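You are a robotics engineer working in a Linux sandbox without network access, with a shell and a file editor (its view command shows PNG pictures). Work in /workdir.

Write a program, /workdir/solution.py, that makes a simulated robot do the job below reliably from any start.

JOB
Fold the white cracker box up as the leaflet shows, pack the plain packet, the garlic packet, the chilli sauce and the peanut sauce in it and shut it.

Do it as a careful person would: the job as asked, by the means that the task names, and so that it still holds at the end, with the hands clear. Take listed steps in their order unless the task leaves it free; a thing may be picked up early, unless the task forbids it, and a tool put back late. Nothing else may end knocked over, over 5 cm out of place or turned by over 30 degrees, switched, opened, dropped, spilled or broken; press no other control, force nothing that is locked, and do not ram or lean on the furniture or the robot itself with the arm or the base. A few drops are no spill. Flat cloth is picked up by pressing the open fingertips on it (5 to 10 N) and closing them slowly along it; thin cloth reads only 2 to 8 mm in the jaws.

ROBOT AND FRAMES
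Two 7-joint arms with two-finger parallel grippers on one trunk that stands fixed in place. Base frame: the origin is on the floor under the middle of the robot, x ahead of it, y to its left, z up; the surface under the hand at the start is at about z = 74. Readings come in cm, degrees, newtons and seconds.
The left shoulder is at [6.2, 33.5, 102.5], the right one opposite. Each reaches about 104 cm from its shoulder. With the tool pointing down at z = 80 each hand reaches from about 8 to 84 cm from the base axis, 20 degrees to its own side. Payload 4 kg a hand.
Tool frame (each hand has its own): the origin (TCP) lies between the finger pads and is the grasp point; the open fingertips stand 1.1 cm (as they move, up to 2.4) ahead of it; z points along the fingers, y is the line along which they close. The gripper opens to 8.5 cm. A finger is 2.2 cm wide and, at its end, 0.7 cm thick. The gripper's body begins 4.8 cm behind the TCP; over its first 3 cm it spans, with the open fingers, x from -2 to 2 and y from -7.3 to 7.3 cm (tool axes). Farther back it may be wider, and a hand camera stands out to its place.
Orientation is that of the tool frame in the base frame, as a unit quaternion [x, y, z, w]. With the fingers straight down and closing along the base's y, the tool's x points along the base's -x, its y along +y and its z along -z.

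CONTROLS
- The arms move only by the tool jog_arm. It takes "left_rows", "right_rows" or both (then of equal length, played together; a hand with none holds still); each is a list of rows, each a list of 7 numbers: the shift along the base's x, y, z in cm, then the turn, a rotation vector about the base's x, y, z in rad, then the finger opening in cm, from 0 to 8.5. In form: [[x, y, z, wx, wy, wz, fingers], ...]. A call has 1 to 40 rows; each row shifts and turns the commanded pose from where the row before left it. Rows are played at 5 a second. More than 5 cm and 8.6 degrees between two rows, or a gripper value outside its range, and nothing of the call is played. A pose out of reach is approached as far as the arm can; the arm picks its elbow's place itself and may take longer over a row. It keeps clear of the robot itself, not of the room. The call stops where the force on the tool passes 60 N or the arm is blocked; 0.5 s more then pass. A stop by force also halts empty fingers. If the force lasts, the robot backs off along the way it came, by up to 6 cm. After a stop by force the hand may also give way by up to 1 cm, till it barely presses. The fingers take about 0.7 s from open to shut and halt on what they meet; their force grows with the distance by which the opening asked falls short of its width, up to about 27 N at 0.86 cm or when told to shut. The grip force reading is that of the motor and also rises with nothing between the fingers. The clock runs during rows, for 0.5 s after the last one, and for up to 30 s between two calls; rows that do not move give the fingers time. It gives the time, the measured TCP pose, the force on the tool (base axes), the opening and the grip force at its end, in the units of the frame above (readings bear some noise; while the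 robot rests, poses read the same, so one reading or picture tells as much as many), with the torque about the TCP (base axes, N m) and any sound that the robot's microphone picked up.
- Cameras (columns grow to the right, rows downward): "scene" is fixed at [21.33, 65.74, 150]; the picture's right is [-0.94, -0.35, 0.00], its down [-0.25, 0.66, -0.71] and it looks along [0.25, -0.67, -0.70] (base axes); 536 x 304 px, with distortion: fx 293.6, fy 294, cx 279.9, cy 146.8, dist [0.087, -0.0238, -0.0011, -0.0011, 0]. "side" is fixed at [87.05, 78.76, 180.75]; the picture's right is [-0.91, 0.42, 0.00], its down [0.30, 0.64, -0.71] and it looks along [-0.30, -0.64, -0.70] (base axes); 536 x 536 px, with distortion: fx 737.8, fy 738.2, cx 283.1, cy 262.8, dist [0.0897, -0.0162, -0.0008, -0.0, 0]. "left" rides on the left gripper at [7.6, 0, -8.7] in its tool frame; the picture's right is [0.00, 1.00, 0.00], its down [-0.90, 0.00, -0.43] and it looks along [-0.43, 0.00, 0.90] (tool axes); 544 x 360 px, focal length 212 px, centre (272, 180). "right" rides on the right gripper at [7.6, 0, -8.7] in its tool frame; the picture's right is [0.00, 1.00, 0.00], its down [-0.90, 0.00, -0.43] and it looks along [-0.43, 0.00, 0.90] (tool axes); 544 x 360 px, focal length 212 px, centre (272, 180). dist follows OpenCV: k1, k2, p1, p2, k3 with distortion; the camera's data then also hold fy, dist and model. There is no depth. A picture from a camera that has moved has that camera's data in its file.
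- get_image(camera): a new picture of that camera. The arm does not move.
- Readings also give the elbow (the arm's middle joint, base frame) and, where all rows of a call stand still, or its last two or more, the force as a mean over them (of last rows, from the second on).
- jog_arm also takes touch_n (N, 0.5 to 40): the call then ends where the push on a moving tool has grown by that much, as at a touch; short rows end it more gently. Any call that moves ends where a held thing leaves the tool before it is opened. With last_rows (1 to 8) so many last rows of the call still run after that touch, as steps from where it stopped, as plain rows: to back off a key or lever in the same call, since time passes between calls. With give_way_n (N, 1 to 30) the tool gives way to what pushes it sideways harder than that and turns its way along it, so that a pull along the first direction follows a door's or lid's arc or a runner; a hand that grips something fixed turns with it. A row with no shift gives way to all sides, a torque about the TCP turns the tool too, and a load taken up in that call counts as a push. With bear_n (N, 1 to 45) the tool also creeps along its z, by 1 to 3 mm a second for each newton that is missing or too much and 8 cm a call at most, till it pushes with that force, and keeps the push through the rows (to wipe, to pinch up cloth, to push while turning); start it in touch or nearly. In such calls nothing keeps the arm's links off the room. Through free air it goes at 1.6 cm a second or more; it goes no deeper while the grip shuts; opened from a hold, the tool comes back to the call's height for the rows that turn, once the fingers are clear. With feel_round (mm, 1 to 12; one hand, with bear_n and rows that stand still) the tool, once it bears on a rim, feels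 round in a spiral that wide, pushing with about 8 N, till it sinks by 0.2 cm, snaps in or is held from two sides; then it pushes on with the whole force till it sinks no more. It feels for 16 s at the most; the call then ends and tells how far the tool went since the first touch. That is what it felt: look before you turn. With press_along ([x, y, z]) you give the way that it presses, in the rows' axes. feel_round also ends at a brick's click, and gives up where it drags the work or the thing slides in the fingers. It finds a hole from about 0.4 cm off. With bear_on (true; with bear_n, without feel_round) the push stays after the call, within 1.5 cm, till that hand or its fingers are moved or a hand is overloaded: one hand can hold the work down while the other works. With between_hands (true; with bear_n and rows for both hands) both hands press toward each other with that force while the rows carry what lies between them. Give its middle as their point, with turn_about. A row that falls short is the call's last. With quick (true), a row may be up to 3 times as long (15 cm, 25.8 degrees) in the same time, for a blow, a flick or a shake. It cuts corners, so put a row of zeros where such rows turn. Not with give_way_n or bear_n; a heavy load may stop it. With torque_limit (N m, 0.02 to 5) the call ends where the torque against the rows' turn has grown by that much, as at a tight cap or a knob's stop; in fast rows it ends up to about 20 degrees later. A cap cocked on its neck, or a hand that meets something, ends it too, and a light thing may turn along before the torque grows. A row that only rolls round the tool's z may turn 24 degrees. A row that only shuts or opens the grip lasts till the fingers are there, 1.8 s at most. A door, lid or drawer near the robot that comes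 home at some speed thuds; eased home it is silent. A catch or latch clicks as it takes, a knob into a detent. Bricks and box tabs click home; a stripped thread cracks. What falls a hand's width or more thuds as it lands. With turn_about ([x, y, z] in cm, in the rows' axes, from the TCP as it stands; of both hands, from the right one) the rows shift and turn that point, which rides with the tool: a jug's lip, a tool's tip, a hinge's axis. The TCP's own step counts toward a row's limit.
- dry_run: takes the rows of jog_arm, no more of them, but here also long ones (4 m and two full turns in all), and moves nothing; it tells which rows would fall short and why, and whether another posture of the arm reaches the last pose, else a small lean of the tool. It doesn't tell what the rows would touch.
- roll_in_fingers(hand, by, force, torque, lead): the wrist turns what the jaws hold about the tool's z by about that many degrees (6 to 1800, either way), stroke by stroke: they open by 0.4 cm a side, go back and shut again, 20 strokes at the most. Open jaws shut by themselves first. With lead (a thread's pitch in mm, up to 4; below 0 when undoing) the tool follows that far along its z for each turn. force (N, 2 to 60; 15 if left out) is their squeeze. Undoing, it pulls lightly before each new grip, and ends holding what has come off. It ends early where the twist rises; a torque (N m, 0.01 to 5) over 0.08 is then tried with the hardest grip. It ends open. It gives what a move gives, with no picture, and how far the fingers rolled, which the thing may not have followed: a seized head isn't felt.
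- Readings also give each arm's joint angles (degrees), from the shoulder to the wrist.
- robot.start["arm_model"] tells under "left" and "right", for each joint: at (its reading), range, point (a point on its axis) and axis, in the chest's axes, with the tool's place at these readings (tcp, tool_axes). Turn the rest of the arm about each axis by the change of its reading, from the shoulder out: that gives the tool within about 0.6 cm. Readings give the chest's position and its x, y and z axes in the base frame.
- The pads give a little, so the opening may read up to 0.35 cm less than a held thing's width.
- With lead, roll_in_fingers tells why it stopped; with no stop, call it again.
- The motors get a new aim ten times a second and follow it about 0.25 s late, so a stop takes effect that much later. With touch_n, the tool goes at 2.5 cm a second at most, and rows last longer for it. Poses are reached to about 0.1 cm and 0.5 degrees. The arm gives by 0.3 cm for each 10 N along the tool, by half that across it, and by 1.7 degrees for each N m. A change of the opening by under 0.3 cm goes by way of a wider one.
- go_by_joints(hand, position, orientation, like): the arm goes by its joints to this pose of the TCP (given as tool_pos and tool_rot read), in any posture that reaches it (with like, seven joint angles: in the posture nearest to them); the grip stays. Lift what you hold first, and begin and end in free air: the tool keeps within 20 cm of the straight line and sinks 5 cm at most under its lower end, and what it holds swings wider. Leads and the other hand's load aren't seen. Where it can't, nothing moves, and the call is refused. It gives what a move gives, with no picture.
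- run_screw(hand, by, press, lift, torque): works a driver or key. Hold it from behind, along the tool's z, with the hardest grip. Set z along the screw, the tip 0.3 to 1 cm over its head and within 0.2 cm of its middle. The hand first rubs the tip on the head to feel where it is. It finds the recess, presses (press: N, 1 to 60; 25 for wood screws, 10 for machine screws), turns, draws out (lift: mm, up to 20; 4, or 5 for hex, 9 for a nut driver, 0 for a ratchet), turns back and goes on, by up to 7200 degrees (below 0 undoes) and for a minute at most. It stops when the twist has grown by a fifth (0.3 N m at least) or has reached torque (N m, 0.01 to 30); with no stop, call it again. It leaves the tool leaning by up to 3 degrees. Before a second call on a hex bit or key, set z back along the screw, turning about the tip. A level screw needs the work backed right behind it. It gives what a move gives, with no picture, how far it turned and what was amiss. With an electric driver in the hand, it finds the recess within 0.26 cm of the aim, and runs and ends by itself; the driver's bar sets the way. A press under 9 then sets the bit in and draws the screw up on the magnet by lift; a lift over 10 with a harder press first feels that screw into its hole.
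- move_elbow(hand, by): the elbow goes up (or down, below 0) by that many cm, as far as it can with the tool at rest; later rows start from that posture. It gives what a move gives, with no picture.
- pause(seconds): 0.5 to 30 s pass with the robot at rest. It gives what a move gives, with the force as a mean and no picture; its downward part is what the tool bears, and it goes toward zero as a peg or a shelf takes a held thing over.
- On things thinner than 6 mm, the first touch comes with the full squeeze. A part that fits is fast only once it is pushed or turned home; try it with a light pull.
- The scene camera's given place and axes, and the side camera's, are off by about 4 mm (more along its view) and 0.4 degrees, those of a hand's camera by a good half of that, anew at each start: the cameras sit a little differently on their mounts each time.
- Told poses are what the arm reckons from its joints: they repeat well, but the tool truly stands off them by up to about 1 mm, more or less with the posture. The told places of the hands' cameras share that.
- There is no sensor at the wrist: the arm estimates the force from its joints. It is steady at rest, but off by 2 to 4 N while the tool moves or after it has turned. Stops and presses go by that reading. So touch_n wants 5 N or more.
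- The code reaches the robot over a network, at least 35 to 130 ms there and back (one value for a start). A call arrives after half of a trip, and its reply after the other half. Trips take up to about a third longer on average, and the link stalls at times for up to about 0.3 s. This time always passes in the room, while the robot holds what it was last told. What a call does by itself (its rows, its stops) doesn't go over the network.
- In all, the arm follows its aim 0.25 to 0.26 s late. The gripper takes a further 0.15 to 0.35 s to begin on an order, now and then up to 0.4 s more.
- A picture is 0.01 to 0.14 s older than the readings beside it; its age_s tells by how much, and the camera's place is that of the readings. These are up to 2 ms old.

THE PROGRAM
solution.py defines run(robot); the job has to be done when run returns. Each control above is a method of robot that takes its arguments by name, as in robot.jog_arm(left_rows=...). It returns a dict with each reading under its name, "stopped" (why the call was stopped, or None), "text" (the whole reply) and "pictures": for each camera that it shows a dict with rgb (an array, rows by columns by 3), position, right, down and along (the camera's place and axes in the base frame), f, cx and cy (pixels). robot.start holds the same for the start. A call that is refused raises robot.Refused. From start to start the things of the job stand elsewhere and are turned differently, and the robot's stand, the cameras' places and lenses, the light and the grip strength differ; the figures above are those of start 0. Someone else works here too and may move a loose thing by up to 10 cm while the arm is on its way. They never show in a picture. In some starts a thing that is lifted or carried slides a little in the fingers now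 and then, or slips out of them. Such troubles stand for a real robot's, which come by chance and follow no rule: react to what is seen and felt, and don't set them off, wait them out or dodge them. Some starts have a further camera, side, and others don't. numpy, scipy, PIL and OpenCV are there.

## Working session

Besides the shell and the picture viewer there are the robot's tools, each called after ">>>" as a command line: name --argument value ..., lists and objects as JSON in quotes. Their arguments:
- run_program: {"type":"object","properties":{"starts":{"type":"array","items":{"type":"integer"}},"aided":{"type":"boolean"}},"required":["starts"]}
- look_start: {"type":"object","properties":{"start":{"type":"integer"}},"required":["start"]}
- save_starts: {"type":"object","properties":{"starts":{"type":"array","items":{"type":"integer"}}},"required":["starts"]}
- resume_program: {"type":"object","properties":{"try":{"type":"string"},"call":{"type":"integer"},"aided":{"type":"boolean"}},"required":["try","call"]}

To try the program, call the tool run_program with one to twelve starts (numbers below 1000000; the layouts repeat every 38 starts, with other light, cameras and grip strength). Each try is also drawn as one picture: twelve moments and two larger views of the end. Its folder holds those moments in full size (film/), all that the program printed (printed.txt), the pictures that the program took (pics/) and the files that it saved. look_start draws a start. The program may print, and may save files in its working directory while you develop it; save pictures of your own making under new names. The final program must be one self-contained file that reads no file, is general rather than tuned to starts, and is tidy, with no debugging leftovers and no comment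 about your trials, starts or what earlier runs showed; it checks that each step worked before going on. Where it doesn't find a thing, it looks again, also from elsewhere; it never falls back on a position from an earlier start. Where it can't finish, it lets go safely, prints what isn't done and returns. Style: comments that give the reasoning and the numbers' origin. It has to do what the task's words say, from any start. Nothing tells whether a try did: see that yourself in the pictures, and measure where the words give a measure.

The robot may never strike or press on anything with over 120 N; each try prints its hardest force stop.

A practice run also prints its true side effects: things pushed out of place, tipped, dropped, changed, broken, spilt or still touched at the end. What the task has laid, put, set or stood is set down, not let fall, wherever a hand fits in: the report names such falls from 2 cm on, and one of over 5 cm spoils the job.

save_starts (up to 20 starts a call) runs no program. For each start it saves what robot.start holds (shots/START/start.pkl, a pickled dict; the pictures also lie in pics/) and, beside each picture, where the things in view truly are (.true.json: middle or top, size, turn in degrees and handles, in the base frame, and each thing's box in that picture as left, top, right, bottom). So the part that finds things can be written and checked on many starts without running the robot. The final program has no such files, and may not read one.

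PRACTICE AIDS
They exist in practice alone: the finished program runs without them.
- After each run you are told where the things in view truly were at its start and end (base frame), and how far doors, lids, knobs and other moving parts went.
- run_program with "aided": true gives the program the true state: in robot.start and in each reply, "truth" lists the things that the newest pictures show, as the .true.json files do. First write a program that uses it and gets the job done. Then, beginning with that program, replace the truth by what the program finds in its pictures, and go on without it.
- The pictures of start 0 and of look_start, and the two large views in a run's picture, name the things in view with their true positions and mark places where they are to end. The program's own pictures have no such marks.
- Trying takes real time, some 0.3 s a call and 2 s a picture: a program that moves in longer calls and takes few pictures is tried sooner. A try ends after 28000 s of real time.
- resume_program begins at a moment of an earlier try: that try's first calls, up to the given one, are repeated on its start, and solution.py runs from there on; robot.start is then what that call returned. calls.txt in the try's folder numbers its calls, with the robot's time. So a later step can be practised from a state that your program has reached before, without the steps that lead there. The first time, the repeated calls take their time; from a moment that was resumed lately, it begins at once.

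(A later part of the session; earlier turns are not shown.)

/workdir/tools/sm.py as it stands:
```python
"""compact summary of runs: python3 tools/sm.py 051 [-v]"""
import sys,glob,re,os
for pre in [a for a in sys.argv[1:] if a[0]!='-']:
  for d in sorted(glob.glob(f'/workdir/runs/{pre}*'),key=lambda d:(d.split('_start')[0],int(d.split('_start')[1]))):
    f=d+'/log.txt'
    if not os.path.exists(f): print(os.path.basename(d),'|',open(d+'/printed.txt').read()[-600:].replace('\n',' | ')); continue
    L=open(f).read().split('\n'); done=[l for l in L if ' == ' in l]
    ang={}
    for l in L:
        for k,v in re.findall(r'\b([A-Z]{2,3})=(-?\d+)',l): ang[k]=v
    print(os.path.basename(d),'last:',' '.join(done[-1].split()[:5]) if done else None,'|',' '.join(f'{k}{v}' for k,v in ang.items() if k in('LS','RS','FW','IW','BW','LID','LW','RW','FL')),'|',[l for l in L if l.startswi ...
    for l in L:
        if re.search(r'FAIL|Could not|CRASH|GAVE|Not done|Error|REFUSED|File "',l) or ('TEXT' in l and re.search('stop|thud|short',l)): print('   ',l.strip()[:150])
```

```bash
cd /workdir && python3 tools/sm.py 093 | grep -v "changed by as much\|TEXT.*left the tool" | cut -c1-220 | head -80; grep -h "lid\b\|shut" runs/093_start1471/log.txt | tail -12
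```

```text
093_start1331 last: 399 == 22 shut t=900 | RS90 LS90 FW90 IW88 RW102 LW100 FL87 BW87 LID92 | ['wait 92.4']
093_start1391 last: 360 == 22 shut t=742 | LS90 RS90 FW90 IW85 RW101 LW101 FL87 BW87 LID93 | ['wait 92.8']
093_start1432 last: 378 == 22 shut t=801 | LS90 RS90 FW91 IW85 RW101 LW99 FL87 BW87 LID92 | ['wait 92.1']
    112 FAIL 7 e(-0.0,0.1,0.1) LS=92 LFE=139
    Could not fold the near front ear in: the ear has caught on something.
093_start1471 last: 372 == 22 shut t=764 | LS90 RS88 FW89 IW86 RW101 LW101 FL86 BW87 LID91 | ['wait 90.8']
093_start1510 last: 360 == 22 shut t=764 | LS90 RS88 FW89 IW86 RW101 LW101 FL85 BW87 LID92 | ['wait 92.0']
093_start1549 last: 363 == 22 shut t=750 | LS90 RS90 FW89 IW86 RW101 LW101 FL87 BW87 LID93 | ['wait 92.6']
093_start1588 last: 359 == 22 shut t=732 | LS90 RS90 FW89 IW86 RW101 LW99 FL84 BW87 LID93 | ['wait 92.9']
093_start1627 last: 385 == 22 shut t=748 | LS90 RS88 FW88 IW86 RW101 LW101 FL87 BW87 LID93 | ['wait 92.6']
    300 FAIL 18 e(-0.0,-0.1,0.1)
    Could not pack the garlic packet: a move of the right hand ended early: stopped in row 13 (right hand): the held thing left the tool; the commanded po
093_start1666 last: 358 == 22 shut t=743 | LS90 RS90 FW90 IW86 RW101 LW101 FL87 BW87 LID93 | ['wait 92.9']
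093_start1705 last: 366 == 22 shut t=745 | LS90 RS90 FW89 IW85 RW101 LW101 FL87 BW87 LID92 | ['wait 92.5']
093_start1744 last: 368 == 22 shut t=783 | LS90 RS90 FW90 IW86 RW102 LW101 FL88 BW87 LID92 | ['wait 92.1']
093_start1783 last: 359 == 22 shut t=766 | LS90 RS88 FW90 IW86 RW101 LW101 FL87 BW87 LID92 | ['wait 92.2']
181 == 11 place_for_lid t=365 e(0.0,-0.3,0.1) 
279 == 16 raise_lid t=559 e(-0.0,-0.2,0.2) 
372 == 22 shut t=764 e(0.1,-0.0,0.2) 
The box is folded, packed and shut.
```

View /workdir/runs/093_start1471/film.png

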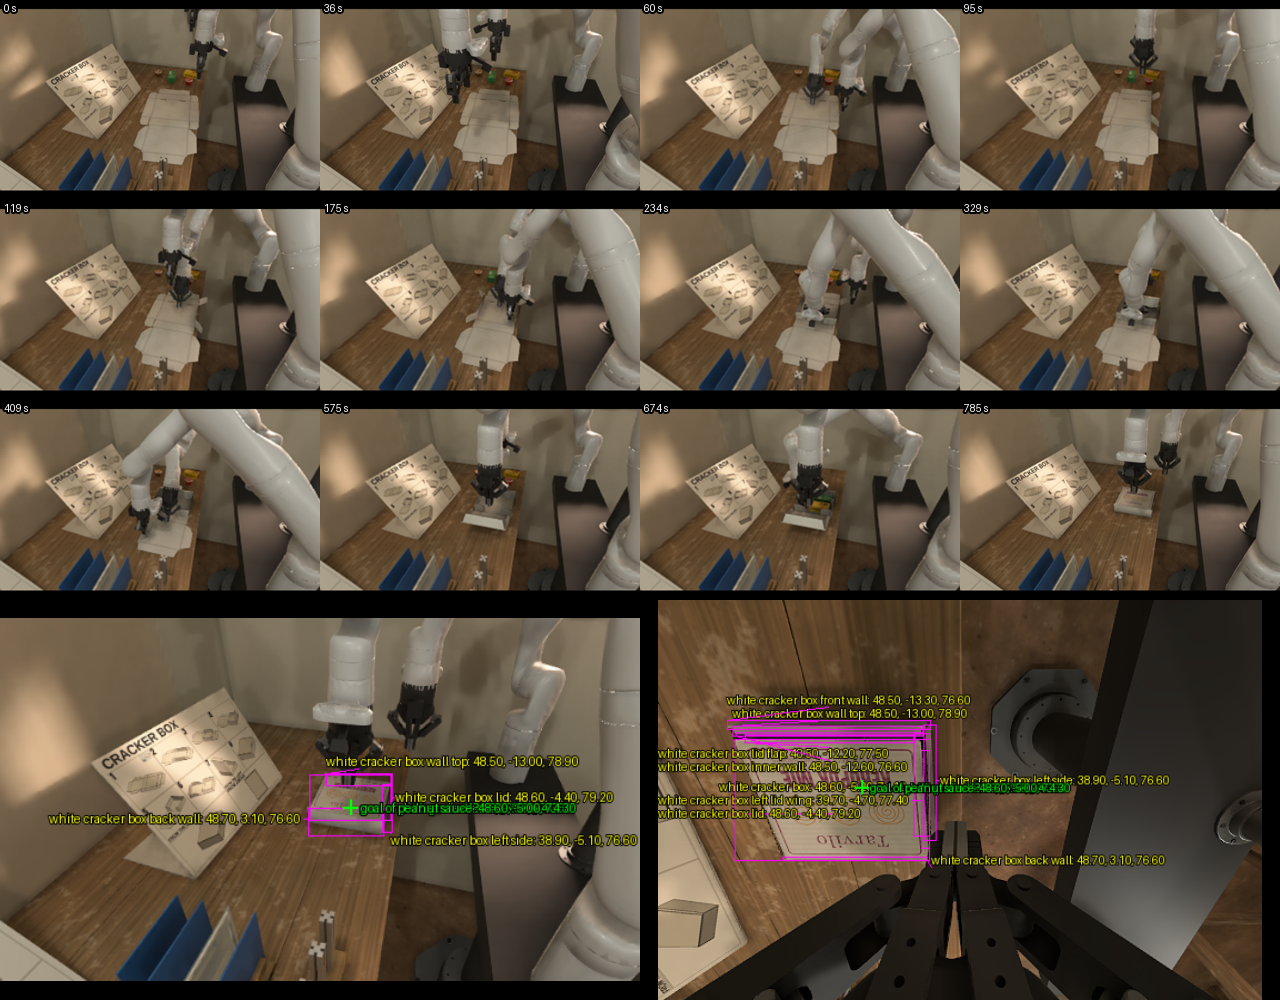

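```bash
cd /workdir && cp -r src src_v4 && ./build && wc solution.py && sed -n 1,520p solution.py
```

```text
 1887 11593 94762 solution.py
"""Fold the cracker box, pack the four goods in it and shut it.

Lengths are cm, angles degrees, forces newtons. Most places are given in the box's
frame: the origin lies on the table under the middle of the box's floor, y points to
the lid, z up, and x to the side that is farther from the robot.
"""
import re
from itertools import product
from typing import NamedTuple

import cv2
import numpy as np
from scipy.optimize import least_squares
from scipy.spatial import cKDTree
from scipy.spatial.transform import Rotation as Rot

EX, EY, UP = np.eye(3)
DOWN = -UP
TABLE_Z = 74.0      # height of the surface under the hands, as the job states it
ATTEMPTS = 5
HANDS = ('left', 'right')
OTHER = {'left': 'right', 'right': 'left'}


class Trouble(Exception):
    """A step did not work and could not be put right."""


def vec(*parts):
    return np.array(parts, float)


def unit(v):
    return np.asarray(v, float) / np.linalg.norm(v)


def cs(angle):
    return np.cos(np.radians(angle)), np.sin(np.radians(angle))


def wrap(angle, period=360.0):
    return (angle + period / 2) % period - period / 2


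def turn(axis, angle):
    return Rot.from_rotvec(unit(axis) * np.radians(angle))


def tool(fingers, camera):
    """Orientation with the fingers along one direction and the camera towards another."""
    z = unit(fingers)
    x = unit(camera - z * (camera @ z))
    return Rot.from_matrix(np.column_stack([x, np.cross(z, x), z]))


class Frame:
    """A place and a heading on the table."""

    def __init__(self, x, y, yaw):
        self.pose = vec(x, y, yaw)
        self.origin = vec(x, y, TABLE_Z)
        self.yaw = yaw
        self.rot = turn(UP, yaw)

    def world(self, points):
        return self.origin + self.rot.apply(points)

    def local(self, points):
        return (np.asarray(points) - self.origin) @ self.rot.as_matrix()


# ---------------------------------------------------------------------------------------
# The blank. Its measures were read off pictures of the flat card.
# ---------------------------------------------------------------------------------------

CARD = 0.3          # thickness; the creases lie at half of it
SIDE_X, SIDE_LEN = 9.65, 4.85
EAR_Y = 7.8
FRONT_Y, TOP_Y, INNER_Y, TABS_Y = -8.15, -12.97, -13.64, -18.35
BACK_Y, LID_Y, FLAP_Y, FLAP_LEN = 8.17, 12.98, 28.23, 4.05
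WING_X, WING_LEN = 9.19, 4.05
TAB_X = 5.3
WALL_TOP = 5.1      # height of the folded walls
NEAR, FAR = -1, 1   # the sign of x on the two sides of the box


def _strip(y0, half0, y1, half1):
    return [(-half0, y0), (half0, y0), (half1, y1), (-half1, y1)]


def _panels():
    """name: (parent, point on the crease, direction away from it, convex outline)"""
    panels = {
        'floor': (None, None, None, _strip(FRONT_Y, SIDE_X, BACK_Y, SIDE_X)),
        'front': ('floor', EY * FRONT_Y, -EY, _strip(TOP_Y, 9.6, FRONT_Y, 9.6)),
        'top': ('front', EY * TOP_Y, -EY, _strip(INNER_Y, 9.45, TOP_Y, 9.45)),
        'inner': ('top', EY * INNER_Y, -EY, _strip(TABS_Y, 9.1, INNER_Y, 9.4)),
        'back': ('floor', EY * BACK_Y, EY, _strip(BACK_Y, 9.6, LID_Y, 9.6)),
        'lid': ('back', EY * LID_Y, EY, _strip(LID_Y, 9.25, FLAP_Y, 9.25)),
        'flap': ('lid', EY * FLAP_Y, EY, _strip(FLAP_Y, 8.8, FLAP_Y + FLAP_LEN, 7.6)),
    }
    for s in (NEAR, FAR):
        def mirrored(points):
            return [(s * x, y) for x, y in points]
        edge = SIDE_X + SIDE_LEN
        panels['side', s] = ('floor', EX * s * SIDE_X, EX * s, mirrored(
            [(SIDE_X, -EAR_Y), (edge, -EAR_Y), (edge, EAR_Y), (SIDE_X, EAR_Y)]))
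        panels['front ear', s] = (('side', s), -EY * EAR_Y, -EY, mirrored(
            [(9.9, -EAR_Y), (14.3, -EAR_Y), (14.3, -11.9), (13.3, -13.85), (9.9, -13.85)]))
        panels['back ear', s] = (('side', s), EY * EAR_Y, EY, mirrored(
            [(9.9, EAR_Y), (14.3, EAR_Y), (14.3, 11.35), (13.3, 13.35), (9.9, 13.35)]))
        panels['tab', s] = ('inner', None, None, mirrored(
            [(3.7, TABS_Y), (6.9, TABS_Y), (6.7, TABS_Y - 0.28), (3.9, TABS_Y - 0.28)]))
        panels['wing', s] = ('lid', EX * s * WING_X, EX * s, mirrored(
            [(WING_X, 13.4), (10.4, 13.9), (11.2, 14.6), (12.5, 16.4), (13.24, 17.9),
             (13.24, 26.1), (WING_X, 27.6)]))
    return panels


PANELS = _panels()


def card_faces(frame, angles):
    """Both faces of every panel in the base frame, for the given crease angles."""
    moved, faces = {None: (frame.rot.as_matrix(), frame.origin)}, {}
    for name, (parent, crease, outward, outline) in PANELS.items():
        rot, shift = moved[parent]
        if angles.get(name):
            fold = turn(np.cross(outward, UP), angles[name]).as_matrix()
            pivot = crease + UP * CARD / 2
            rot, shift = rot @ fold, shift + rot @ (pivot - fold @ pivot)
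        moved[name] = rot, shift
        flat = np.array([[(x, y, z) for x, y in outline] for z in (0.0, CARD)])
        faces[name] = flat @ rot.T + shift
    return faces


def lid_point(back, lid, along, inside=0.0):
    """(y, z) of a point of the lid, so far from its crease and so far off its inner face."""
    (c1, s1), (c2, s2) = cs(back), cs(back + lid)
    wall = LID_Y - BACK_Y
    return (BACK_Y + wall * c1 + along * c2 - inside * s2,
            CARD / 2 + wall * s1 + along * s2 + inside * c2)


# ---------------------------------------------------------------------------------------
# Seeing. Ratios of the colour channels do not change in shadow: log(R/B) is about 0.6
# higher on the wooden table than on the white card, whatever the light's cast.
# ---------------------------------------------------------------------------------------

# Where the open or shut fingers can be in a hand camera's picture (columns, rows).
OWN_FINGERS = np.array([[(0, 360), (0, 275), (120, 250), (160, 200), (200, 205), (195, 300),
                         (349, 300), (344, 205), (384, 200), (424, 250), (544, 275), (544, 360)],
                        [(0, 360), (0, 330), (130, 285), (215, 250), (245, 205), (260, 205),
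                         (284, 205), (299, 205), (329, 250), (414, 285), (544, 330), (544, 360)]])
BLEED = 0.5         # pixels by which bright card seems to reach beyond its edge
MAP_STEP = 0.5      # cell size of the views from above
MAP_X, MAP_Y = np.meshgrid(np.arange(10, 110, MAP_STEP), np.arange(-70, 100, MAP_STEP),
                           indexing='ij')
MAP = np.dstack([MAP_X, MAP_Y, np.full_like(MAP_X, TABLE_Z)])


class View:
    """A picture with its camera. `mount` corrects a hand camera's told place."""

    def __init__(self, camera, picture, opening=0.0, mount=None):
        self.camera, self.told = camera, picture
        self.hand = camera if camera in HANDS else None
        self.mount = np.zeros(6) if mount is None else mount
        self.axes = np.array([picture['right'], picture['down'], picture['along']], float)
        self.focal = vec(picture['f'], picture.get('fy') or picture['f'])
        self.centre = vec(picture['cx'], picture['cy'])
        log = np.log(cv2.GaussianBlur(picture['rgb'].astype(np.float32), (0, 0), 0.7) + 4)
        # Channels: warmth, redness (green against the mean of red and blue), brightness.
        self.colour = np.dstack([log[..., 0] - log[..., 2],
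                                 (log[..., 0] + log[..., 2]) / 2 - log[..., 1], log.mean(2)])
        if self.hand:
            own = np.zeros(log.shape[:2], np.uint8)
            cv2.fillPoly(own, [OWN_FINGERS[int(opening < 1)]], 1)
            if 1 <= opening < 8:
                own[200:] = 1
            self.colour[own > 0] = np.nan

    def place(self, mount=None):
        mount = self.mount if mount is None else mount
        return (self.told['position'] + mount[:3] @ self.axes,
                Rot.from_rotvec(np.radians(mount[3:])).as_matrix() @ self.axes)

    def project(self, points, mount=None):
        eye, axes = self.place(mount)
        local = (points - eye) @ axes.T
        depth = np.where(local[..., 2] > 1, local[..., 2], np.nan)
        x, y = local[..., 0] / depth, local[..., 1] / depth
        if self.told.get('dist') is not None:
            k1, k2, p1, p2, k3 = self.told['dist']
            r = x * x + y * y
            r = np.where(r < 2.2, r, np.nan)    # farther out the lens formula folds back
            gain = 1 + k1 * r + k2 * r ** 2 + k3 * r ** 3
            x, y = (x * gain + 2 * p1 * x * y + p2 * (r + 2 * x * x),
                    y * gain + p1 * (r + 2 * y * y) + 2 * p2 * x * y)
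        return np.stack([x, y], -1) * self.focal + self.centre

    def rays(self, pixels):
        """The directions in which a hand camera sees the pixels."""
        flat = (pixels - self.centre) / self.focal
        return np.concatenate([flat, np.ones_like(flat[..., :1])], -1) @ self.place()[1]

    def sample(self, pixels):
        """Colours at a two-dimensional array of pixels; NaN where nothing is seen."""
        at = np.nan_to_num(pixels - 0.25, nan=-9).astype(np.float32)
        return cv2.remap(self.colour, at[..., 0], at[..., 1], cv2.INTER_LINEAR,
                         borderValue=(np.nan,) * 3)

    def at(self, points):
        return self.sample(self.project(points))


def paint(polygons):
    """Mask on the map's grid of polygons given in the base frame."""
    mask = np.zeros(MAP_X.shape, np.uint8)
    for polygon in polygons:
        cells = (polygon[:, :2] - MAP[0, 0, :2]) / MAP_STEP
        cv2.fillConvexPoly(mask, np.round(cells[:, ::-1] * 16).astype(np.int32), 1, shift=4)
    return mask


def footprint(frame, angles):
    return paint(faces[1] for faces in card_faces(frame, angles).values())


def behind(eye, points, height=TABLE_Z):
    """Where the rays from the eye through the points meet a level plane."""
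    return eye + (points - eye) * ((height - eye[2]) / (points - eye)[..., 2])[..., None]


def grown(mask, by):
    size = 2 * int(round(by / MAP_STEP)) + 1
    return cv2.dilate(mask, cv2.getStructuringElement(cv2.MORPH_ELLIPSE, (size, size)))


def search_box(view, frame, angles, turns, within):
    """Rough pose of the box so far round `frame`, and how well it matches (0 to 1).

    Tries the headings `turns` off that of `frame`, with the outline that the box shows there.
    """
    warmth = view.at(MAP + UP * CARD)[::2, ::2, 0]
    known = np.isfinite(warmth)
    if known.sum() < 500:
        return frame, 0.0
    low, high = np.percentile(warmth[known], (12, 85))
    pale = np.nan_to_num(np.clip(2.5 * ((low + high) / 2 - warmth) / (high - low), -1, 1))
    reach, best = 37, (frame, 0.0)  # the blank with its border lies within 37 of the origin
    pale = np.pad(pale.astype(np.float32), reach)
    middle, eye = np.array(MAP_X.shape) // 4, view.place()[0]
    shift = MAP[2 * middle[0], 2 * middle[1]] - frame.origin
    for yaw in frame.yaw + turns:
        faces = card_faces(Frame(*frame.origin[:2], yaw), angles)
        inside = paint(behind(eye, both[1], TABLE_Z + CARD) + shift for both in faces.values())
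        border = grown(inside, 2.5) - inside
        # Card inside and wood all round weigh the same, so a white wall scores nothing.
        pattern = cv2.blur(inside / inside.sum() - border / border.sum(), (2, 2))[::2, ::2] * 2
        pattern = pattern[middle[0] - reach:middle[0] + reach + 1,
                          middle[1] - reach:middle[1] + reach + 1]
        score = cv2.matchTemplate(pale, pattern.astype(np.float32), cv2.TM_CCORR)
        score[np.linalg.norm(MAP[::2, ::2] - frame.origin, axis=2) > within] = 0
        i, j = np.unravel_index(score.argmax(), score.shape)
        if score[i, j] > best[1]:
            best = Frame(*MAP[2 * i, 2 * j, :2], wrap(yaw)), float(score[i, j])
    return best


def silhouette(view, faces):
    mask = np.zeros(view.colour.shape[:2], np.uint8)
    for both in faces.values():
        corners = view.project(both.reshape(-1, 3))
        if np.isfinite(corners).all():
            hull = cv2.convexHull(np.round(corners.clip(-5000, 5000) * 16).astype(np.int32))
            cv2.fillConvexPoly(mask, hull, 1, shift=4)
    return mask


def crease_angle(view, frame, angles, wood, name):
    """The angle of one crease at which the box covers most card and least wood in a view.

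    Pale pixels count as card only where they join the box and the map `wood` says that wood lies
    behind them: the leaflet is as pale.
    """
    eye, rays = view.place()[0], view.rays(np.indices(view.colour.shape[1::-1]).T)
    cells = (behind(eye, eye + rays)[..., :2] - MAP[0, 0, :2]).astype(np.float32) / MAP_STEP
    backed = cv2.remap(wood.astype(np.uint8), cells[..., 1], cells[..., 0], cv2.INTER_NEAREST)
    warmth, light = view.colour[..., 0], view.colour[..., 2]
    inside = silhouette(view, card_faces(frame, angles)) > 0
    # Print and shade make much of the card warmer, nearly as warm as worn patches of the table.
    card, bright = np.nanpercentile(warmth[inside], 20), np.nanpercentile(light[inside], 75)
    pale = np.nan_to_num(np.clip((card + 0.3 - warmth) / 0.15, -2, 1))
    parts = cv2.connectedComponents((inside | (pale > 0)).astype(np.uint8), connectivity=4)[1]
    other_hand = light < bright - 1.3
    pale[(pale > 0) & (other_hand | (backed == 0) | (parts != parts[inside].max(initial=0)))] = 0
    tried = np.arange(0, 131, 4.0)
    score = np.array([pale[silhouette(view, card_faces(frame, {**angles, name: t})) > 0].sum()
                      for t in tried])
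    # Of angles that look alike, the expected one is taken.
    return tried[(score - 0.5 * np.abs(tried - angles.get(name, 0))).argmax()]


def ear_angle(view, frame, angles, name):
    """The angle of an ear that stands in, by its brown upper edge over the white card; or None."""
    tried, ridges = np.arange(50, 121, 1.5), []
    for angle in tried:
        back, front = card_faces(frame, {**angles, name: angle})[name]
        edge = np.linspace(*(back + front)[1:3] / 2, 14)[3:]
        across = np.multiply.outer((-1.6, 0, 1.6), front[0] - back[0])
        before, on, after = view.at(edge + across[:, None])[..., 0]
        # Up to half of the edge may have wood behind it.
        ridges.append(np.percentile(np.nan_to_num(on - np.maximum(before, after)), 70))
    return tried[np.argmax(ridges)] if max(ridges) > 0.05 else None


def _rim_samples():
    """Points about 0.7 apart on every panel's outline, as weights of its corners."""
    weights = {}
    for name, (_, _, _, outline) in PANELS.items():
        corners, eye = np.array(outline), np.eye(len(outline))
        at, along = [], []
        for a in range(len(corners)):
            b = (a + 1) % len(corners)
            count = int(np.linalg.norm(corners[b] - corners[a]) / 0.7)
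            for t in (np.arange(count) + 1) / (count + 1):
                at.append(eye[a] * (1 - t) + eye[b] * t)
                along.append((eye[b] - eye[a]) / np.linalg.norm(corners[b] - corners[a]))
        weights[name] = np.array(at), np.array(along)
    return weights


RIM = _rim_samples()
RIM_PANEL = [name for name, (at, _) in RIM.items() for _ in at]


def _on_crease(name):
    """Which rim samples of a panel lie on its own crease or on that of a panel hanging on it."""
    points = RIM[name][0] @ np.array(PANELS[name][3])
    creases = [(crease, outward) for other, (parent, crease, outward, _) in PANELS.items()
               if name in (other, parent) and crease is not None]
    return np.any([np.abs((points - crease[:2]) @ outward[:2]) < 0.1 for crease, outward in creases]
                  + [np.zeros(len(points), bool)], axis=0)


RIM_CUT = ~np.concatenate([_on_crease(name) for name in PANELS])


def rim_points(faces):
    return np.concatenate([RIM[name][0] @ both for name, both in faces.items()], axis=1)


def behind_card(eye, points, faces):
    """Which of the rays from the eye through the points meet the card."""
    rays, hit = points - eye, np.zeros(len(points), bool)
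    for both in faces.values():
        for face in both:
            sides = rays @ np.cross(face - eye, np.roll(face, -1, 0) - eye).T
            hit |= (sides > 0).all(1) | (sides < 0).all(1)
    return hit


def skyline(view, faces):
    """The rim samples that bound the box in a view: index, face, pixel, outward normal."""
    eye, _ = view.place()
    points = rim_points(faces)
    along = np.concatenate([RIM[name][1] @ both[0] for name, both in faces.items()])
    middles = np.array([faces[name].mean((0, 1)) for name in RIM_PANEL])
    out = np.cross(points[0] - eye, along)
    out *= (np.sign(((points[0] - middles) * out).sum(1)) / np.linalg.norm(out, axis=1))[:, None]
    thick = (points[1] - points[0]) / CARD
    outer = ((thick * out).sum(1) > 0).astype(int)
    # A cut edge is as brown as the wood, so where it is in sight the white ends before it.
    across = points[0] - middles
    across -= along * (across * along).sum(1)[:, None]
    across -= thick * (across * thick).sum(1)[:, None]
    brown = RIM_CUT & (((eye - points[0]) * across).sum(1) > 0)
    face, index = np.where(brown, 1 - outer, outer), np.arange(len(outer))
    strips = view.project(points.mean(0)[brown])
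    points, outmost = points[face, index], points[outer, index]
    pixels = view.project(points)
    tangent = view.project(points + along * 0.1) - pixels
    normal = tangent[:, ::-1] * (1, -1) / np.linalg.norm(tangent, axis=1)[:, None]
    normal *= np.sign(((view.project(points + out * 0.1) - pixels) * normal).sum(1))[:, None]
    keep = np.isfinite(normal).all(1)
    keep &= brown | ~(np.linalg.norm(pixels[:, None] - strips, axis=2) < 4).any(1)
    for beyond in (0.08, 0.6):
        keep &= ~behind_card(eye, outmost + out * beyond, faces)
    return index[keep], face[keep], pixels[keep], normal[keep]


def card_edges(view, faces, reach):
    """Where card gives way to wood within `reach` pixels of the expected skyline."""
    index, face, pixels, normal = skyline(view, faces)
    if not len(index):
        return index, face, pixels, normal, np.zeros(0, bool), np.zeros(0, bool)
    steps = np.arange(-reach - 3, reach + 3.1, 0.5)
    colour = view.sample(pixels[:, None] + steps[:, None] * normal[:, None])
    warmth, light = colour[..., 0], colour[..., 2]
    count = len(steps) - 12

    def band(values, start):
        return sum(values[:, start + k:start + k + count] for k in range(6)) / 6
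    rise = band(warmth, 7) - band(warmth, 0)
    seen = np.isfinite(rise[:, count // 2])
    # The other hand is as colourless as card, but much darker than the wood beside it.
    rise = np.where(band(light, 0) > band(light, 7) - 0.45, np.nan_to_num(rise), 0)
    best = np.clip((rise - 0.004 * np.abs(steps[6:-6])).argmax(1), 1, count - 2)
    rows = np.arange(len(best))
    before, peak, after = (rise[rows, best + k] for k in (-1, 0, 1))
    found = (peak > 0.2) & (peak >= before) & (peak >= after)
    bend = np.minimum(before - 2 * peak + after, -1e-6)
    offset = steps[best + 6] + 0.25 * (before - after) / bend
    return index, face, pixels + offset[:, None] * normal, normal, found, seen


def fit_box(views, frame, angles, loose=(), calibrate=False, reaches=(12, 6, 3, 3)):
    """Fit the box's outline to views of one moment.

    `loose` names crease angles to measure as well; with `calibrate` the mounts of the hand
    cameras are corrected in place. Gives frame, angles and the numbers of rim samples that
    were matched and that were in view.
    """
    loose, angles = list(loose), dict(angles)
    mounts = {v.hand: v.mount for v in views if v.hand} if calibrate else {}
    start = np.r_[frame.pose, BLEED, [angles.get(n, 0.0) for n in loose], *mounts.values()]
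    prior = np.r_[start[:4 + len(loose)], np.zeros(6 * len(mounts))]
    # Spreads: pose, bleed (pixels), angles, and mounts as the job gives them (0.25, 0.25).
    spread = np.r_[3, 3, 8, 0.3, [8] * len(loose), [0.25] * 6 * len(mounts)]

    def unpack(p):
        angles.update(zip(loose, p[4:]))
        return (card_faces(Frame(*p[:3]), angles),
                dict(zip(mounts, p[4 + len(loose):].reshape(-1, 6))))

    def misses(p):
        faces, trial = unpack(p)
        points = rim_points(faces)
        return [((view.project(points[face, index], trial.get(view.hand)) - pixels) * normal)
                .sum(1) + p[3] for view, (index, face, pixels, normal, _, _) in zip(views, edges)]

    def residuals(p):
        # Stray edges count less and less. Neighbouring samples share most of their error, so
        # each is given no more weight than that of a reading good to 3 pixels.
        miss = np.concatenate([np.nan_to_num(m[e[4]]) for m, e in zip(misses(p), edges)])
        soft = reach / 5
        return np.r_[np.sign(miss) * soft * np.sqrt(np.log1p((miss / soft) ** 2)) / 3,
                     (p - prior) / spread]

    p = start
    for reach in reaches:
        edges = [card_edges(view, unpack(p)[0], reach) for view in views]
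        p = least_squares(residuals, p, x_scale=spread, max_nfev=12).x
        for hand, mount in unpack(p)[1].items():
            mounts[hand][:] = mount
    matched = sum((e[4] & (np.abs(m) < 1.5)).sum() for m, e in zip(misses(p), edges))
    return Frame(*p[:3]), angles, matched, sum(e[5].sum() for e in edges)


class Table:
    """What the views have shown of the table: free wood, its near edge and its right end."""

    def __init__(self):
        self.colour = {}    # camera: the wood's colour, taken from a ring round the blank
        self.free, self.card, self.clutter = np.zeros((3, *MAP_X.shape), bool)
        self.frame = None   # at the corner where the near edge meets the wall, x along the wall
        self.likeness = []

    def add(self, view, frame, over_racks=False):
        seen, card = view.at(MAP), footprint(frame, {})
        known = np.isfinite(seen[..., 0])
        ring = seen[(grown(card, 5) > grown(card, 1.5)) & known]
        if len(ring) > (400 if view.camera in self.colour else 100):
            self.colour[view.camera] = np.median(ring, 0)
        self.card = grown(card, 1) > 0
        if view.camera in self.colour:
            off = cv2.blur(np.nan_to_num(seen - self.colour[view.camera]), (3, 3))
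            known = (grown(1 - known.astype(np.uint8), 0.5) | grown(card, 1)) == 0
            # Shadows are warmer and darker. The floor is as warm as the table, but redder.
            wood = (np.abs(off - (0.1, 0, -0.2)) < (0.3, 0.04, 0.9)).all(2)
            self.free |= known & wood
            # Beyond the lid stand racks of thin posts, between which every cell shows wood in
            # some view. There one view from close above is enough to count a cell as taken.
            if over_racks:
                beyond = self.frame.local(MAP)[..., 1] > self.frame.local(frame.world(EY * 24))[1]
                self.clutter = known & ~wood & beyond
            likeness = np.exp(-((off / (0.25, 0.04, 0.8)) ** 2).sum(2))
            self.likeness.append(np.where(known, likeness, np.nan))

    def find_borders(self, frame):
        """The two square lines at which the views agree best that the wood ends."""
        slopes = np.nansum([np.gradient(v) for v in self.likeness], axis=0)
        cells = MAP[..., :2] - frame.origin[:2]
        close = np.linalg.norm(cells, axis=2) < 70
        cells, slopes, free = cells[close], slopes[:, close].T, self.free[close]

        def border(normal, near, far, top=None):
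            bins = np.arange(-far, -near, MAP_STEP)
            weights = slopes @ normal * (1 if top is None else top)
            rise = np.histogram(cells @ normal, bins, weights=weights)[0]
            rise = np.convolve(rise, (1, 2, 3, 3, 3, 2, 1), 'same') / 3
            if top is not None:     # a row of goods makes a line too, but has wood beyond it
                beyond = np.histogram(cells[top & free] @ normal + 3, bins)[0].cumsum()
                rise *= np.exp(-beyond * MAP_STEP ** 2 / 200)
            return rise.max(), bins[rise.argmax()] + MAP_STEP / 2
        best = 0
        for heading in frame.yaw + np.arange(-40, 41):
            inward, leftward = vec(*cs(heading)), vec(*cs(heading + 90))
            first, edge = border(inward, 6, 32)
            second, end = border(leftward, 25, 65, cells @ inward > edge)
            if first + second > best:
                best = first + second
                self.frame = Frame(*(frame.origin[:2] + edge * inward + end * leftward), heading)

    def top(self):
        return self.frame.local(MAP)[..., 0] > 1.5

    def wood(self):
```

```bash
cd /workdir && sed -n 520,1010p solution.py
```

```text
    def wood(self):
        return (self.free | self.card) & self.top()

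    def room(self, outlines=(), least=2.0):
        """A function that gives the distance of points from whatever stands on the table
        and is at least so wide."""
        top = self.top()

        def without_specks(mask, size):
            return cv2.morphologyEx(mask.astype(np.uint8), cv2.MORPH_OPEN, np.ones((size, size)))
        # The racks' wooden feet reach about 3 beyond their posts.
        taken = without_specks(top & ~self.wood(), int(least / MAP_STEP))
        taken |= grown(without_specks(top & self.clutter, 2), 3)
        taken[self.card] = 0
        taken |= paint(outlines)
        field = (cv2.distanceTransform(1 - taken, cv2.DIST_L2, 5)
                 - cv2.distanceTransform(taken, cv2.DIST_L2, 5)) * MAP_STEP

        def room(points):
            cells = np.round((points[..., :2] - MAP[0, 0, :2]) / MAP_STEP).astype(int)
            cells = cells.clip(0, np.array(field.shape) - 1)
            return field[cells[..., 0], cells[..., 1]]
        return room


# ---------------------------------------------------------------------------------------
# The goods. Colours are (warmth, redness) less those of the wood, as read off pictures.
# ---------------------------------------------------------------------------------------

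PLAIN, GARLIC, CHILLI, PEANUT = 'plain packet', 'garlic packet', 'chilli sauce', 'peanut sauce'
PACKETS, CUPS = (PLAIN, GARLIC), (CHILLI, PEANUT)
GOODS_HEIGHT = 3.4
PACKET_HALF = vec(5.0, 2.5)
CUP_RADIUS = 2.4


def packet_corners(pose, base=0.0):
    corners = [(x, y, base + z) for x in (-1, 1) for y in (-1, 1) for z in (0, GOODS_HEIGHT)]
    return Frame(*pose).world(np.array(corners) * (*PACKET_HALF, 1))


def outline(name, pose):
    """Corners of a polygon round one of the goods on the table."""
    if name in PACKETS:
        return packet_corners(pose)[[0, 2, 6, 4]]
    return Frame(*pose).world([(*vec(*cs(a)) * CUP_RADIUS, 0) for a in range(0, 360, 30)])


def patches(view, wood, name):
    """Outlines, in pixels, of what may be the yellow or the green packet.

    Shadows beside a packet take on its colour, and glare bleaches it, so no one threshold does.
    """
    warmth, redness, light = np.moveaxis(np.nan_to_num(view.colour - wood), -1, 0)
    hue = (light > -1.8) & (warmth > 0.15 if name == PLAIN else warmth < -0.1)
    plain, strong = hue & (redness < -0.13), hue & (redness < -0.24)
    glare = (light > 0.45) | (warmth < -0.35) & (light > -0.3)
    for mask in (plain, strong, plain | glare):
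        mask = cv2.morphologyEx(mask.astype(np.uint8), cv2.MORPH_OPEN, np.ones((2, 2)),
                                anchor=(0, 0))
        mask = cv2.morphologyEx(mask, cv2.MORPH_CLOSE, np.ones((7, 7)))
        for contour in cv2.findContours(mask, cv2.RETR_EXTERNAL, cv2.CHAIN_APPROX_NONE)[0]:
            inside = cv2.fillPoly(np.zeros_like(mask), [contour], 1) > 0
            if inside.sum() > 70 and plain[inside].mean() > 0.4:
                yield contour[:, 0] + 0.75


def find_packet(view, wood, name, base=0.0):
    """(pose, doubt) of a packet; doubt is the misfit of its outline in cm."""
    eye = view.place()[0]
    ways = np.array([cs(angle) for angle in range(0, 360, 10)]).T
    best = None, np.inf
    for pixels in patches(view, wood, name):
        rays = view.rays(pixels)
        if rays[:, 2].max() > -0.2:
            continue
        flat = behind(eye, eye + rays, TABLE_Z + base + 0.7 * GOODS_HEIGHT)[:, :2]
        middle, (first, second), yaw = cv2.minAreaRect(flat.astype(np.float32))
        extent = (pixels @ ways).max(0)
        scale = np.linalg.norm(eye - (*middle, TABLE_Z)) / view.focal[0]

        def misses(pose):
            corners = np.nan_to_num(view.project(packet_corners(pose, base)))
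            return ((corners @ ways).max(0) - extent) * scale
        fit = least_squares(misses, (*middle, yaw + 90 * (second > first)), x_scale=(1, 1, 10),
                            loss='soft_l1', f_scale=0.2)
        doubt = np.sqrt(np.mean(fit.fun ** 2))
        if doubt < min(best[1], 1.5):
            best = vec(*fit.x[:2], wrap(fit.x[2], 180)), doubt
    return best


def find_cups(view, wood, around, span, base=0.0):
    """{name: (pose, contrast)} of the cups within `span` of a point, found by their white rims."""
    step = 0.2
    offsets = np.arange(-span, span + 0.01, step)
    grid = np.dstack(np.meshgrid(around[0] + offsets, around[1] + offsets,
                                 TABLE_Z + base + GOODS_HEIGHT, indexing='ij'))
    colour = view.at(grid) - wood
    white = (colour[..., 2] - colour[..., 0]).astype(np.float32)
    rows, columns = np.indices(white.shape, np.float32)

    def ring(values, radius):
        return np.array([cv2.remap(values, columns + np.float32(s * radius / step),
                                   rows + np.float32(c * radius / step), cv2.INTER_LINEAR,
                                   borderValue=np.nan) for c, s in map(cs, range(0, 360, 18))])
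    rim = np.max([ring(white, CUP_RADIUS - inset) for inset in (0.05, 0.2, 0.35)], axis=0)
    lid = cv2.blur(np.nan_to_num(colour, nan=-9).astype(np.float32), (13, 13))
    # A rim is about 0.7 whiter than the wood round it. In front of the box or the wall it stands
    # out only from its own lid, by about 1.2; as print may too, that counts only where expected.
    expected = bool(base) | (np.linalg.norm(grid[..., :2] - around[:2], axis=2) < 1.5)
    found = {}
    for beside, least, where in ((0.5, 0.25, not base), (-0.9, 0.58, expected)):
        rise = np.nan_to_num(rim - ring(white, CUP_RADIUS + beside))
        # It must stand out nearly all round, and its lid must be red or brown.
        score = np.percentile(rise, 20, axis=0) * where
        score[(lid[..., 0] < -0.3) | (lid[..., 1] < -0.07)] = 0
        while score.max() > least:
            i, j = np.unravel_index(score.argmax(), score.shape)
            apart = np.hypot(rows - i, columns - j) * step
            weight = np.clip(rise.mean(0) - 0.7 * rise[:, i, j].mean(), 0, None) * (apart < 0.8)
            middle = (grid[..., :2] * weight[..., None]).sum((0, 1)) / weight.sum()
            name = CHILLI if lid[i, j, 1] > 0.1 else PEANUT     # about 0.28 and 0.0
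            found.setdefault(name, (vec(*middle, 0), score[i, j]))
            score[apart < 2 * CUP_RADIUS - 0.4] = 0
    return found


def find_goods(view, wood, around, span, base=0.0):
    """{name: pose} of the goods that a view shows whole."""
    found = {name: pose for name, (pose, _) in find_cups(view, wood, around, span, base).items()}
    for name in PACKETS:
        pose, doubt = find_packet(view, wood, name, base)
        if doubt < 0.6:
            found[name] = pose
    return found
# ---------------------------------------------------------------------------------------
# Moving.
# ---------------------------------------------------------------------------------------

FINGER_HALF = 1.1       # half the width of a finger, along the tool's x
FINGER_BACK = 0.75      # thickness of a fingertip, along the tool's y
WRIST_LENGTH = 31.0     # from the wrist's centre to the TCP
LINK_RADIUS = 7.0


def tips_ahead(opening):
    """How far the fingertips stand ahead of the TCP: they swing on links 5.7 long."""
    return 2.4 + 5.715 * (np.sqrt(1 - (opening / 11.43 - 0.103) ** 2) - 0.9947)


class Pose:
    def __init__(self, position, rot, opening=0.0):
        self.position, self.rot, self.opening = np.asarray(position, float), rot, opening

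    def moved(self, by=(0, 0, 0), opening=None):
        return Pose(self.position + by, self.rot, self.opening if opening is None else opening)


class Chain:
    """Kinematics of one arm; joint angles in radians."""

    def __init__(self, start, hand):
        model, chest = start['arm_model'][hand], np.array(start['chest position'])
        axes = np.array(start['chest axes'])
        self.zero, self.limit = np.radians(model['at']), np.radians(model['range'])
        self.points = np.array(model['point']) @ axes + chest
        self.axes = np.array([unit(a) for a in model['axis']]) @ axes
        self.tcp = np.array(model['tcp']) @ axes + chest
        self.tool = Rot.from_matrix((np.array(model['tool_axes']) @ axes).T).as_matrix()
        self.shoulder = self.points[1]

    def forward(self, q):
        rot, shift, points, axes = np.eye(3), np.zeros(3), [], []
        steps = Rot.from_rotvec(self.axes * (q - self.zero)[:, None]).as_matrix()
        for point, axis, step in zip(self.points, self.axes, steps):
            points.append(rot @ point + shift)
            axes.append(rot @ axis)
            rot, shift = rot @ step, shift + rot @ (point - step @ point)
        return rot @ self.tcp + shift, rot @ self.tool, np.array(points), np.array(axes)

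    def solve(self, pose, swivel):
        """Joint angles for a pose, elbow up, with the upper arm turned by `swivel`; or None."""
        goal = pose.rot.as_matrix()
        wrist = pose.position - WRIST_LENGTH * goal[:, 2] - self.shoulder
        heading = np.arctan2(wrist[1], wrist[0]) * self.axes[0, 2]
        q = vec(heading, 0.5, 0, 1.4, 0, 1.2, 0)
        _, rot, _, axes = self.forward(q)
        q[6] = np.arctan2(np.cross(rot[:, 0], goal[:, 0]) @ axes[6], rot[:, 0] @ goal[:, 0])
        q = self.approach(q, pose, swivel)
        return None if q is None or np.sin(q[5]) < 0 else wrap(q, 2 * np.pi)

    def approach(self, q, pose, swivel=None):
        """Go to a pose by the least joint motion, as the robot does with rows; or None."""
        goal, count = pose.rot.as_matrix(), 6 if swivel is None else 7
        for _ in range(40):
            tcp, rot, points, axes = self.forward(q)
            miss = np.r_[(pose.position - tcp) / 30, Rot.from_matrix(goal @ rot.T).as_rotvec(),
                         (swivel or 0.0) - q[2]][:count]
            if np.abs(miss).max() < 2e-3:
                return q
            jacobian = np.vstack([np.cross(axes, tcp - points).T / 30, axes.T, np.eye(7)[2]])
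            jacobian = jacobian[:count]
            step = jacobian.T @ np.linalg.solve(jacobian @ jacobian.T + 1e-4 * np.eye(count), miss)
            q = q + step * min(1, 0.3 / np.abs(step).max())
        return None

    def body(self, q):
        """Points along the upper arm, the forearm and the wrist."""
        tcp, rot, points, _ = self.forward(q)
        knots = [points[1], points[3], points[5], tcp - 14 * rot[:, 2]]
        return np.concatenate([np.linspace(a, b, 8)[1:] for a, b in zip(knots, knots[1:])])

    def stretch(self, pose):
        return np.linalg.norm(pose.position - pose.rot.apply(UP) * WRIST_LENGTH - self.shoulder)


class Arms:
    """The robot, with the commanded poses that its relative rows add up to."""

    def __init__(self, robot):
        self.robot, self.state = robot, dict(robot.start)
        self.chain = {hand: Chain(robot.start, hand) for hand in HANDS}
        self.aim = {hand: self.pose(hand) for hand in HANDS}
        self.mount = {hand: np.zeros(6) for hand in HANDS}
        self.wall = None    # a frame whose x runs along the wall at the table's right end
        self.heard = ''
        self.carrying = False

    def pose(self, hand):
        return Pose(self.state[hand + '_tool_pos'], Rot.from_quat(self.state[hand + '_tool_rot']),
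                    float(np.clip(self.state[hand + '_opening'], 0, 8.5)))

    def force(self, hand):
        return np.array(self.state[hand + '_wrist_force'], float)

    def holds(self, hand):
        return self.pose(hand).opening > self.aim[hand].opening + 0.15

    def joints(self, hand):
        return np.radians(self.state[hand + '_joint angles'])

    def call(self, name, **arguments):
        try:
            reply = getattr(self.robot, name)(**arguments)
        except self.robot.Refused as refusal:
            raise Trouble(f'{name} was refused: {refusal}') from None
        self.state.update(reply)
        self.heard += ''.join(line for line in reply['text'].splitlines()
                              if line.startswith('heard'))
        return reply

    def view(self, camera):
        return self.as_view(camera, self.call('get_image', camera=camera)['pictures'][camera])

    def as_view(self, camera, picture):
        if camera in HANDS:
            return View(camera, picture, self.pose(camera).opening, self.mount[camera])
        return View(camera, picture)

    def wait(self, seconds):
        self.call('pause', seconds=seconds)

    def sync(self, hand):
        self.aim[hand] = self.pose(hand).moved(opening=self.aim[hand].opening)

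    def jog(self, hand, *path, step=3.5, swing=8.0, still=0, **options):
        """Follow a path of poses; a stop that was not asked for raises Trouble."""
        other = OTHER[hand]
        rows, ends, last, kept = [], [], self.aim[hand], self.aim[other]
        for pose in path:
            shift, spin = pose.position - last.position, (pose.rot * last.rot.inv()).as_rotvec()
            count = int(max(np.linalg.norm(shift) / step, np.degrees(np.linalg.norm(spin)) / swing)
                        - 1e-6) + 1
            for opening in np.linspace(last.opening, pose.opening, count + 1)[1:]:
                rows.append([*map(float, np.r_[shift, spin] / count), float(opening)])
            ends.append(len(rows))
            last = pose
        rows += [[0.0] * 6 + [float(last.opening)]] * (still + (not rows))
        for first in range(0, len(rows), 40):
            stopped = self.call('jog_arm', **{hand + '_rows': rows[first:first + 40]},
                                **options)['stopped']
            if stopped:
                break
        self.aim[hand] = last
        # A stop sets the commanded poses of both hands to the measured ones.
        for synced in HANDS if stopped else [hand] * bool(options):
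            self.sync(synced)
        lost = re.search(r'row (\d+).*left the tool', stopped or '')
        if lost and not self.carrying:
            # Card that slides out of a pinch is no loss: lean on the box again and go on.
            self.jog(other, kept, step=0.4)
            rest = [pose for pose, end in zip(path, ends) if end >= first + int(lost[1])]
            return self.jog(hand, *rest, step=step, swing=swing, still=still, **options)
        if lost or (stopped and 'touch_n' not in options):
            raise Trouble(f'a move of the {hand} hand ended early: {stopped}')
        return stopped

    def press(self, hand, force, direction, *path, still=0, **options):
        self.jog(hand, *path, still=still, bear_n=force,
                 press_along=[float(d) for d in direction], **options)

    def leave(self, hand, by, **options):
        """Move out of a contact. The commanded pose lies up to 2 deeper than the measured one."""
        self.sync(hand)
        self.jog(hand, self.aim[hand].moved(by), **options)
        self.sync(hand)

    def posture(self, hand, goal, then=()):
        """(cost, joint angles) for a pose, best clear of limits, wall and the other arm.

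        The poses `then`, to which rows will lead on from there, count as well.
        """
        chain, other = self.chain[hand], OTHER[hand]
        other_body = self.chain[other].body(self.joints(other))[5:]

        def cost(q):
            room = np.degrees(np.minimum(q - chain.limit[:, 0], chain.limit[:, 1] - q))
            body = chain.body(q)
            apart = np.linalg.norm(body[:, None] - other_body, axis=2).min(1)
            total = ((np.clip(20 - room, 0, None) ** 2).sum() / 100 + 100 * (room.min() < 1)
                     + (np.clip(2 * LINK_RADIUS + 8 - apart, 0, None) ** 2).sum() / 100)
            if self.wall:
                gap = self.wall.local(body)[:, 1].min()
                total += max(0, LINK_RADIUS + 9 - gap) ** 2 / 10
            return total
        best, least = None, np.inf
        for swivel in np.radians(np.arange(-60, 61, 12)):
            q = chain.solve(goal, swivel)
            if q is None or cost(q) >= 100:
                continue
            total = abs(swivel) + 0.5 * abs(swivel - self.joints(hand)[2]) + cost(q)
            for later in (chain.approach(q, pose) for pose in then):
                total += 20 if later is None else cost(later)
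            if total < least:
                best, least = q, total
        return least, best

    def travel(self, hand, goal, then=()):
        """Rise and go through free air to a pose, by the joints if the posture has to change."""
        rise = min(goal.position[2], TABLE_Z + 22) - self.aim[hand].position[2]
        if rise > 4:
            self.jog(hand, self.aim[hand].moved(UP * rise))
        _, q = self.posture(hand, goal, then)
        if q is None:
            raise Trouble(f'the {hand} hand cannot reach its place')
        change = np.abs(q - self.joints(hand))
        if change[2] > 0.22 or change.max() > 0.9:
            try:
                stopped = self.call('go_by_joints', hand=hand, position=goal.position.tolist(),
                                    orientation=goal.rot.as_quat().tolist(),
                                    like=np.degrees(q).tolist())['stopped']
            except Trouble:
                stopped = None      # refused: nothing has moved, and rows may still get there
            self.sync(hand)
            if stopped:
                raise Trouble(f'a move of the {hand} hand ended early: {stopped}')
        for _ in range(2):
            self.jog(hand, goal)
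            if np.linalg.norm(self.pose(hand).position - goal.position) < 1:
                return
            self.sync(hand)
        raise Trouble(f'the {hand} hand fell short of its place')


# ---------------------------------------------------------------------------------------
# Working on the box.
# ---------------------------------------------------------------------------------------

EASY_STRETCH = 68.0     # from the shoulder to the wrist's centre, of the 73 that an arm has
MOST_GIVE = 3.1         # an arm that is held some 3.5 off its aim counts as blocked
STIFFNESS = vec(14, 14, 20)     # N per cm by which the arm gives, as measured against the table


def upright(camera):
    return tool(DOWN, camera)


class Bench:
    """The arms and what is known of the box, with the moves that all steps share.

    As a rule the right hand works at the box's front and packs, and the left one works at the
    lid. A `remote` box lies so far to the left that the right hand reaches only its nearest end.
    Then the left hand does most of the work, and turns the box to have it on its own side.
    """

    def __init__(self, robot):
        self.arms, self.table = Arms(robot), Table()
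        self.frame, self.angles = None, {}
        self.springy = set()    # creases whose angles are measured anew at every look
        self.remote = False
        self.fore, self.aft, self.packer = 'right', 'left', 'right'
        self.holding = None
        self.attempt = 0        # how often the present step has failed
        self.goods = {}         # name: (x, y, heading) where it was last seen on the table

    def at(self, point, rot, opening=0.0, offset=(0, 0, 0), frame=None):
        """The pose that puts the fingertips, plus an offset in tool axes, at a point."""
        frame = frame or self.frame
        rot = frame.rot * rot
        return Pose(frame.world(point) - rot.apply(offset + UP * tips_ahead(opening)), rot, opening)

    def side(self, hand):
        """The sign of y on which a hand stays."""
        return 1 if hand == self.aft else -1

    def leaning(self, hand, angle, point=None):
        """The hand leans back to its own side, camera first, and so leaves room for the other.
        To reach a far point it leans more, and towards its shoulder."""
        chain, own = self.arms.chain[hand], EY * self.side(hand)
        home = unit(self.frame.local(chain.shoulder) * (1, 1, 0))
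        for share in np.linspace(0, 1, 6):
            c, s = cs(angle + 8 * share)
            rot = tool(-s * unit(own + share * (home - own)) - c * UP, own)
            if point is None or chain.stretch(self.at(point, rot)) < EASY_STRETCH + 1:
                break
        return rot

    def tip(self, hand):
        pose = self.arms.pose(hand)
        return self.frame.local(pose.position + pose.rot.apply(UP * tips_ahead(pose.opening)))

    def press(self, hand, force, direction, *path, **options):
        self.arms.press(hand, force, self.frame.rot.apply(direction), *path, **options)

    def leave(self, hand, by, **options):
        self.arms.leave(hand, self.frame.rot.apply(by), **options)

    def station(self, hand, point, rot, opening=0.0, then=(), frame=None):
        """Go to a place high over the table, or as near to it as the arm easily gets."""
        arms, goal = self.arms, self.at(point, rot, opening, frame=frame)
        other, side = OTHER[hand], self.side(hand)
        y = self.frame.local(goal.position)[1]
        crowded = side * (y - self.tip(other)[1]) < 17
        stretched_across = self.remote and other == self.fore == 'right'
        if (crowded or stretched_across) and other != self.holding:
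            self.park(other, 21 - side * y)
        inward = unit((arms.chain[hand].shoulder - goal.position) * (1, 1, 0))
        while arms.chain[hand].stretch(goal) > EASY_STRETCH:
            goal = goal.moved(inward)
        wrist = goal.position - goal.rot.apply(UP) * WRIST_LENGTH
        goal = goal.moved(arms.wall.rot.apply(EY) * max(0, 19 - arms.wall.local(wrist)[1]))
        arms.travel(hand, goal, then)

    def park(self, hand, aside=0.0):
        """Move a hand out of the way: to its own side of the box, or back from a remote one."""
        arms, side, aim = self.arms, self.side(hand), self.arms.aim[hand]
        camera = aim.rot.apply(EX)
        if self.remote and hand == 'right':
            x, y, _ = arms.chain[hand].shoulder + 50 * arms.wall.rot.apply(unit((1, 0.2, 0)))
            if np.linalg.norm(aim.position[:2] - (x, y)) > 8:
                arms.travel(hand, Pose((x, y, TABLE_Z + 24), upright(camera), aim.opening))
        else:
            self.station(hand, (-3, side * max(aside, 18 + 2 * side), 22),
                         upright(self.frame.rot.inv().apply(camera)), aim.opening)

    def fit(self, view):
        """Update the box's pose from a view; search for it if it is not where it was."""
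        # A short reach keeps the fit off a neighbouring edge, a long one follows a small shift.
        frame, angles, matched, seen = max(
            (fit_box([view], self.frame, self.angles, self.springy, reaches=reaches)
             for reaches in ((12, 6, 3, 3), (4, 3, 3))), key=lambda fit: fit[2])
        if matched < 0.6 * seen:
            start, _ = search_box(view, self.frame, self.angles, np.arange(-30, 31, 3.0), 13)
            other = fit_box([view], start, self.angles, self.springy, reaches=(16, 10, 6, 3, 3))
            if other[2] > matched + 10 and other[2] * seen > 1.2 * matched * other[3]:
                frame, angles, matched, seen = other
        good = matched >= max(30, 0.35 * seen)
        if good:
            self.frame, self.angles = frame, angles
        return good

    def look(self, hand, *creases):
        """Find the box, from elsewhere if need be, and measure the creases just worked on."""
        home = self.arms.aim[hand]
        for shift in ((0, 0, 0), (-4, 4 * self.side(hand), 6), (-8, 0, 12)):
            if any(shift):
                self.arms.jog(hand, home.moved(self.frame.rot.apply(shift)))
            view = self.arms.view(hand)
            if self.fit(view):
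                break
        else:
            raise Trouble('the box is not to be seen')
        for name in creases:
            self.angles[name] = crease_angle(view, self.frame, self.angles, self.table.wood(), name)
            self.springy.add(name)
        if creases:
            self.fit(view)
        return view

    def survey(self):
```

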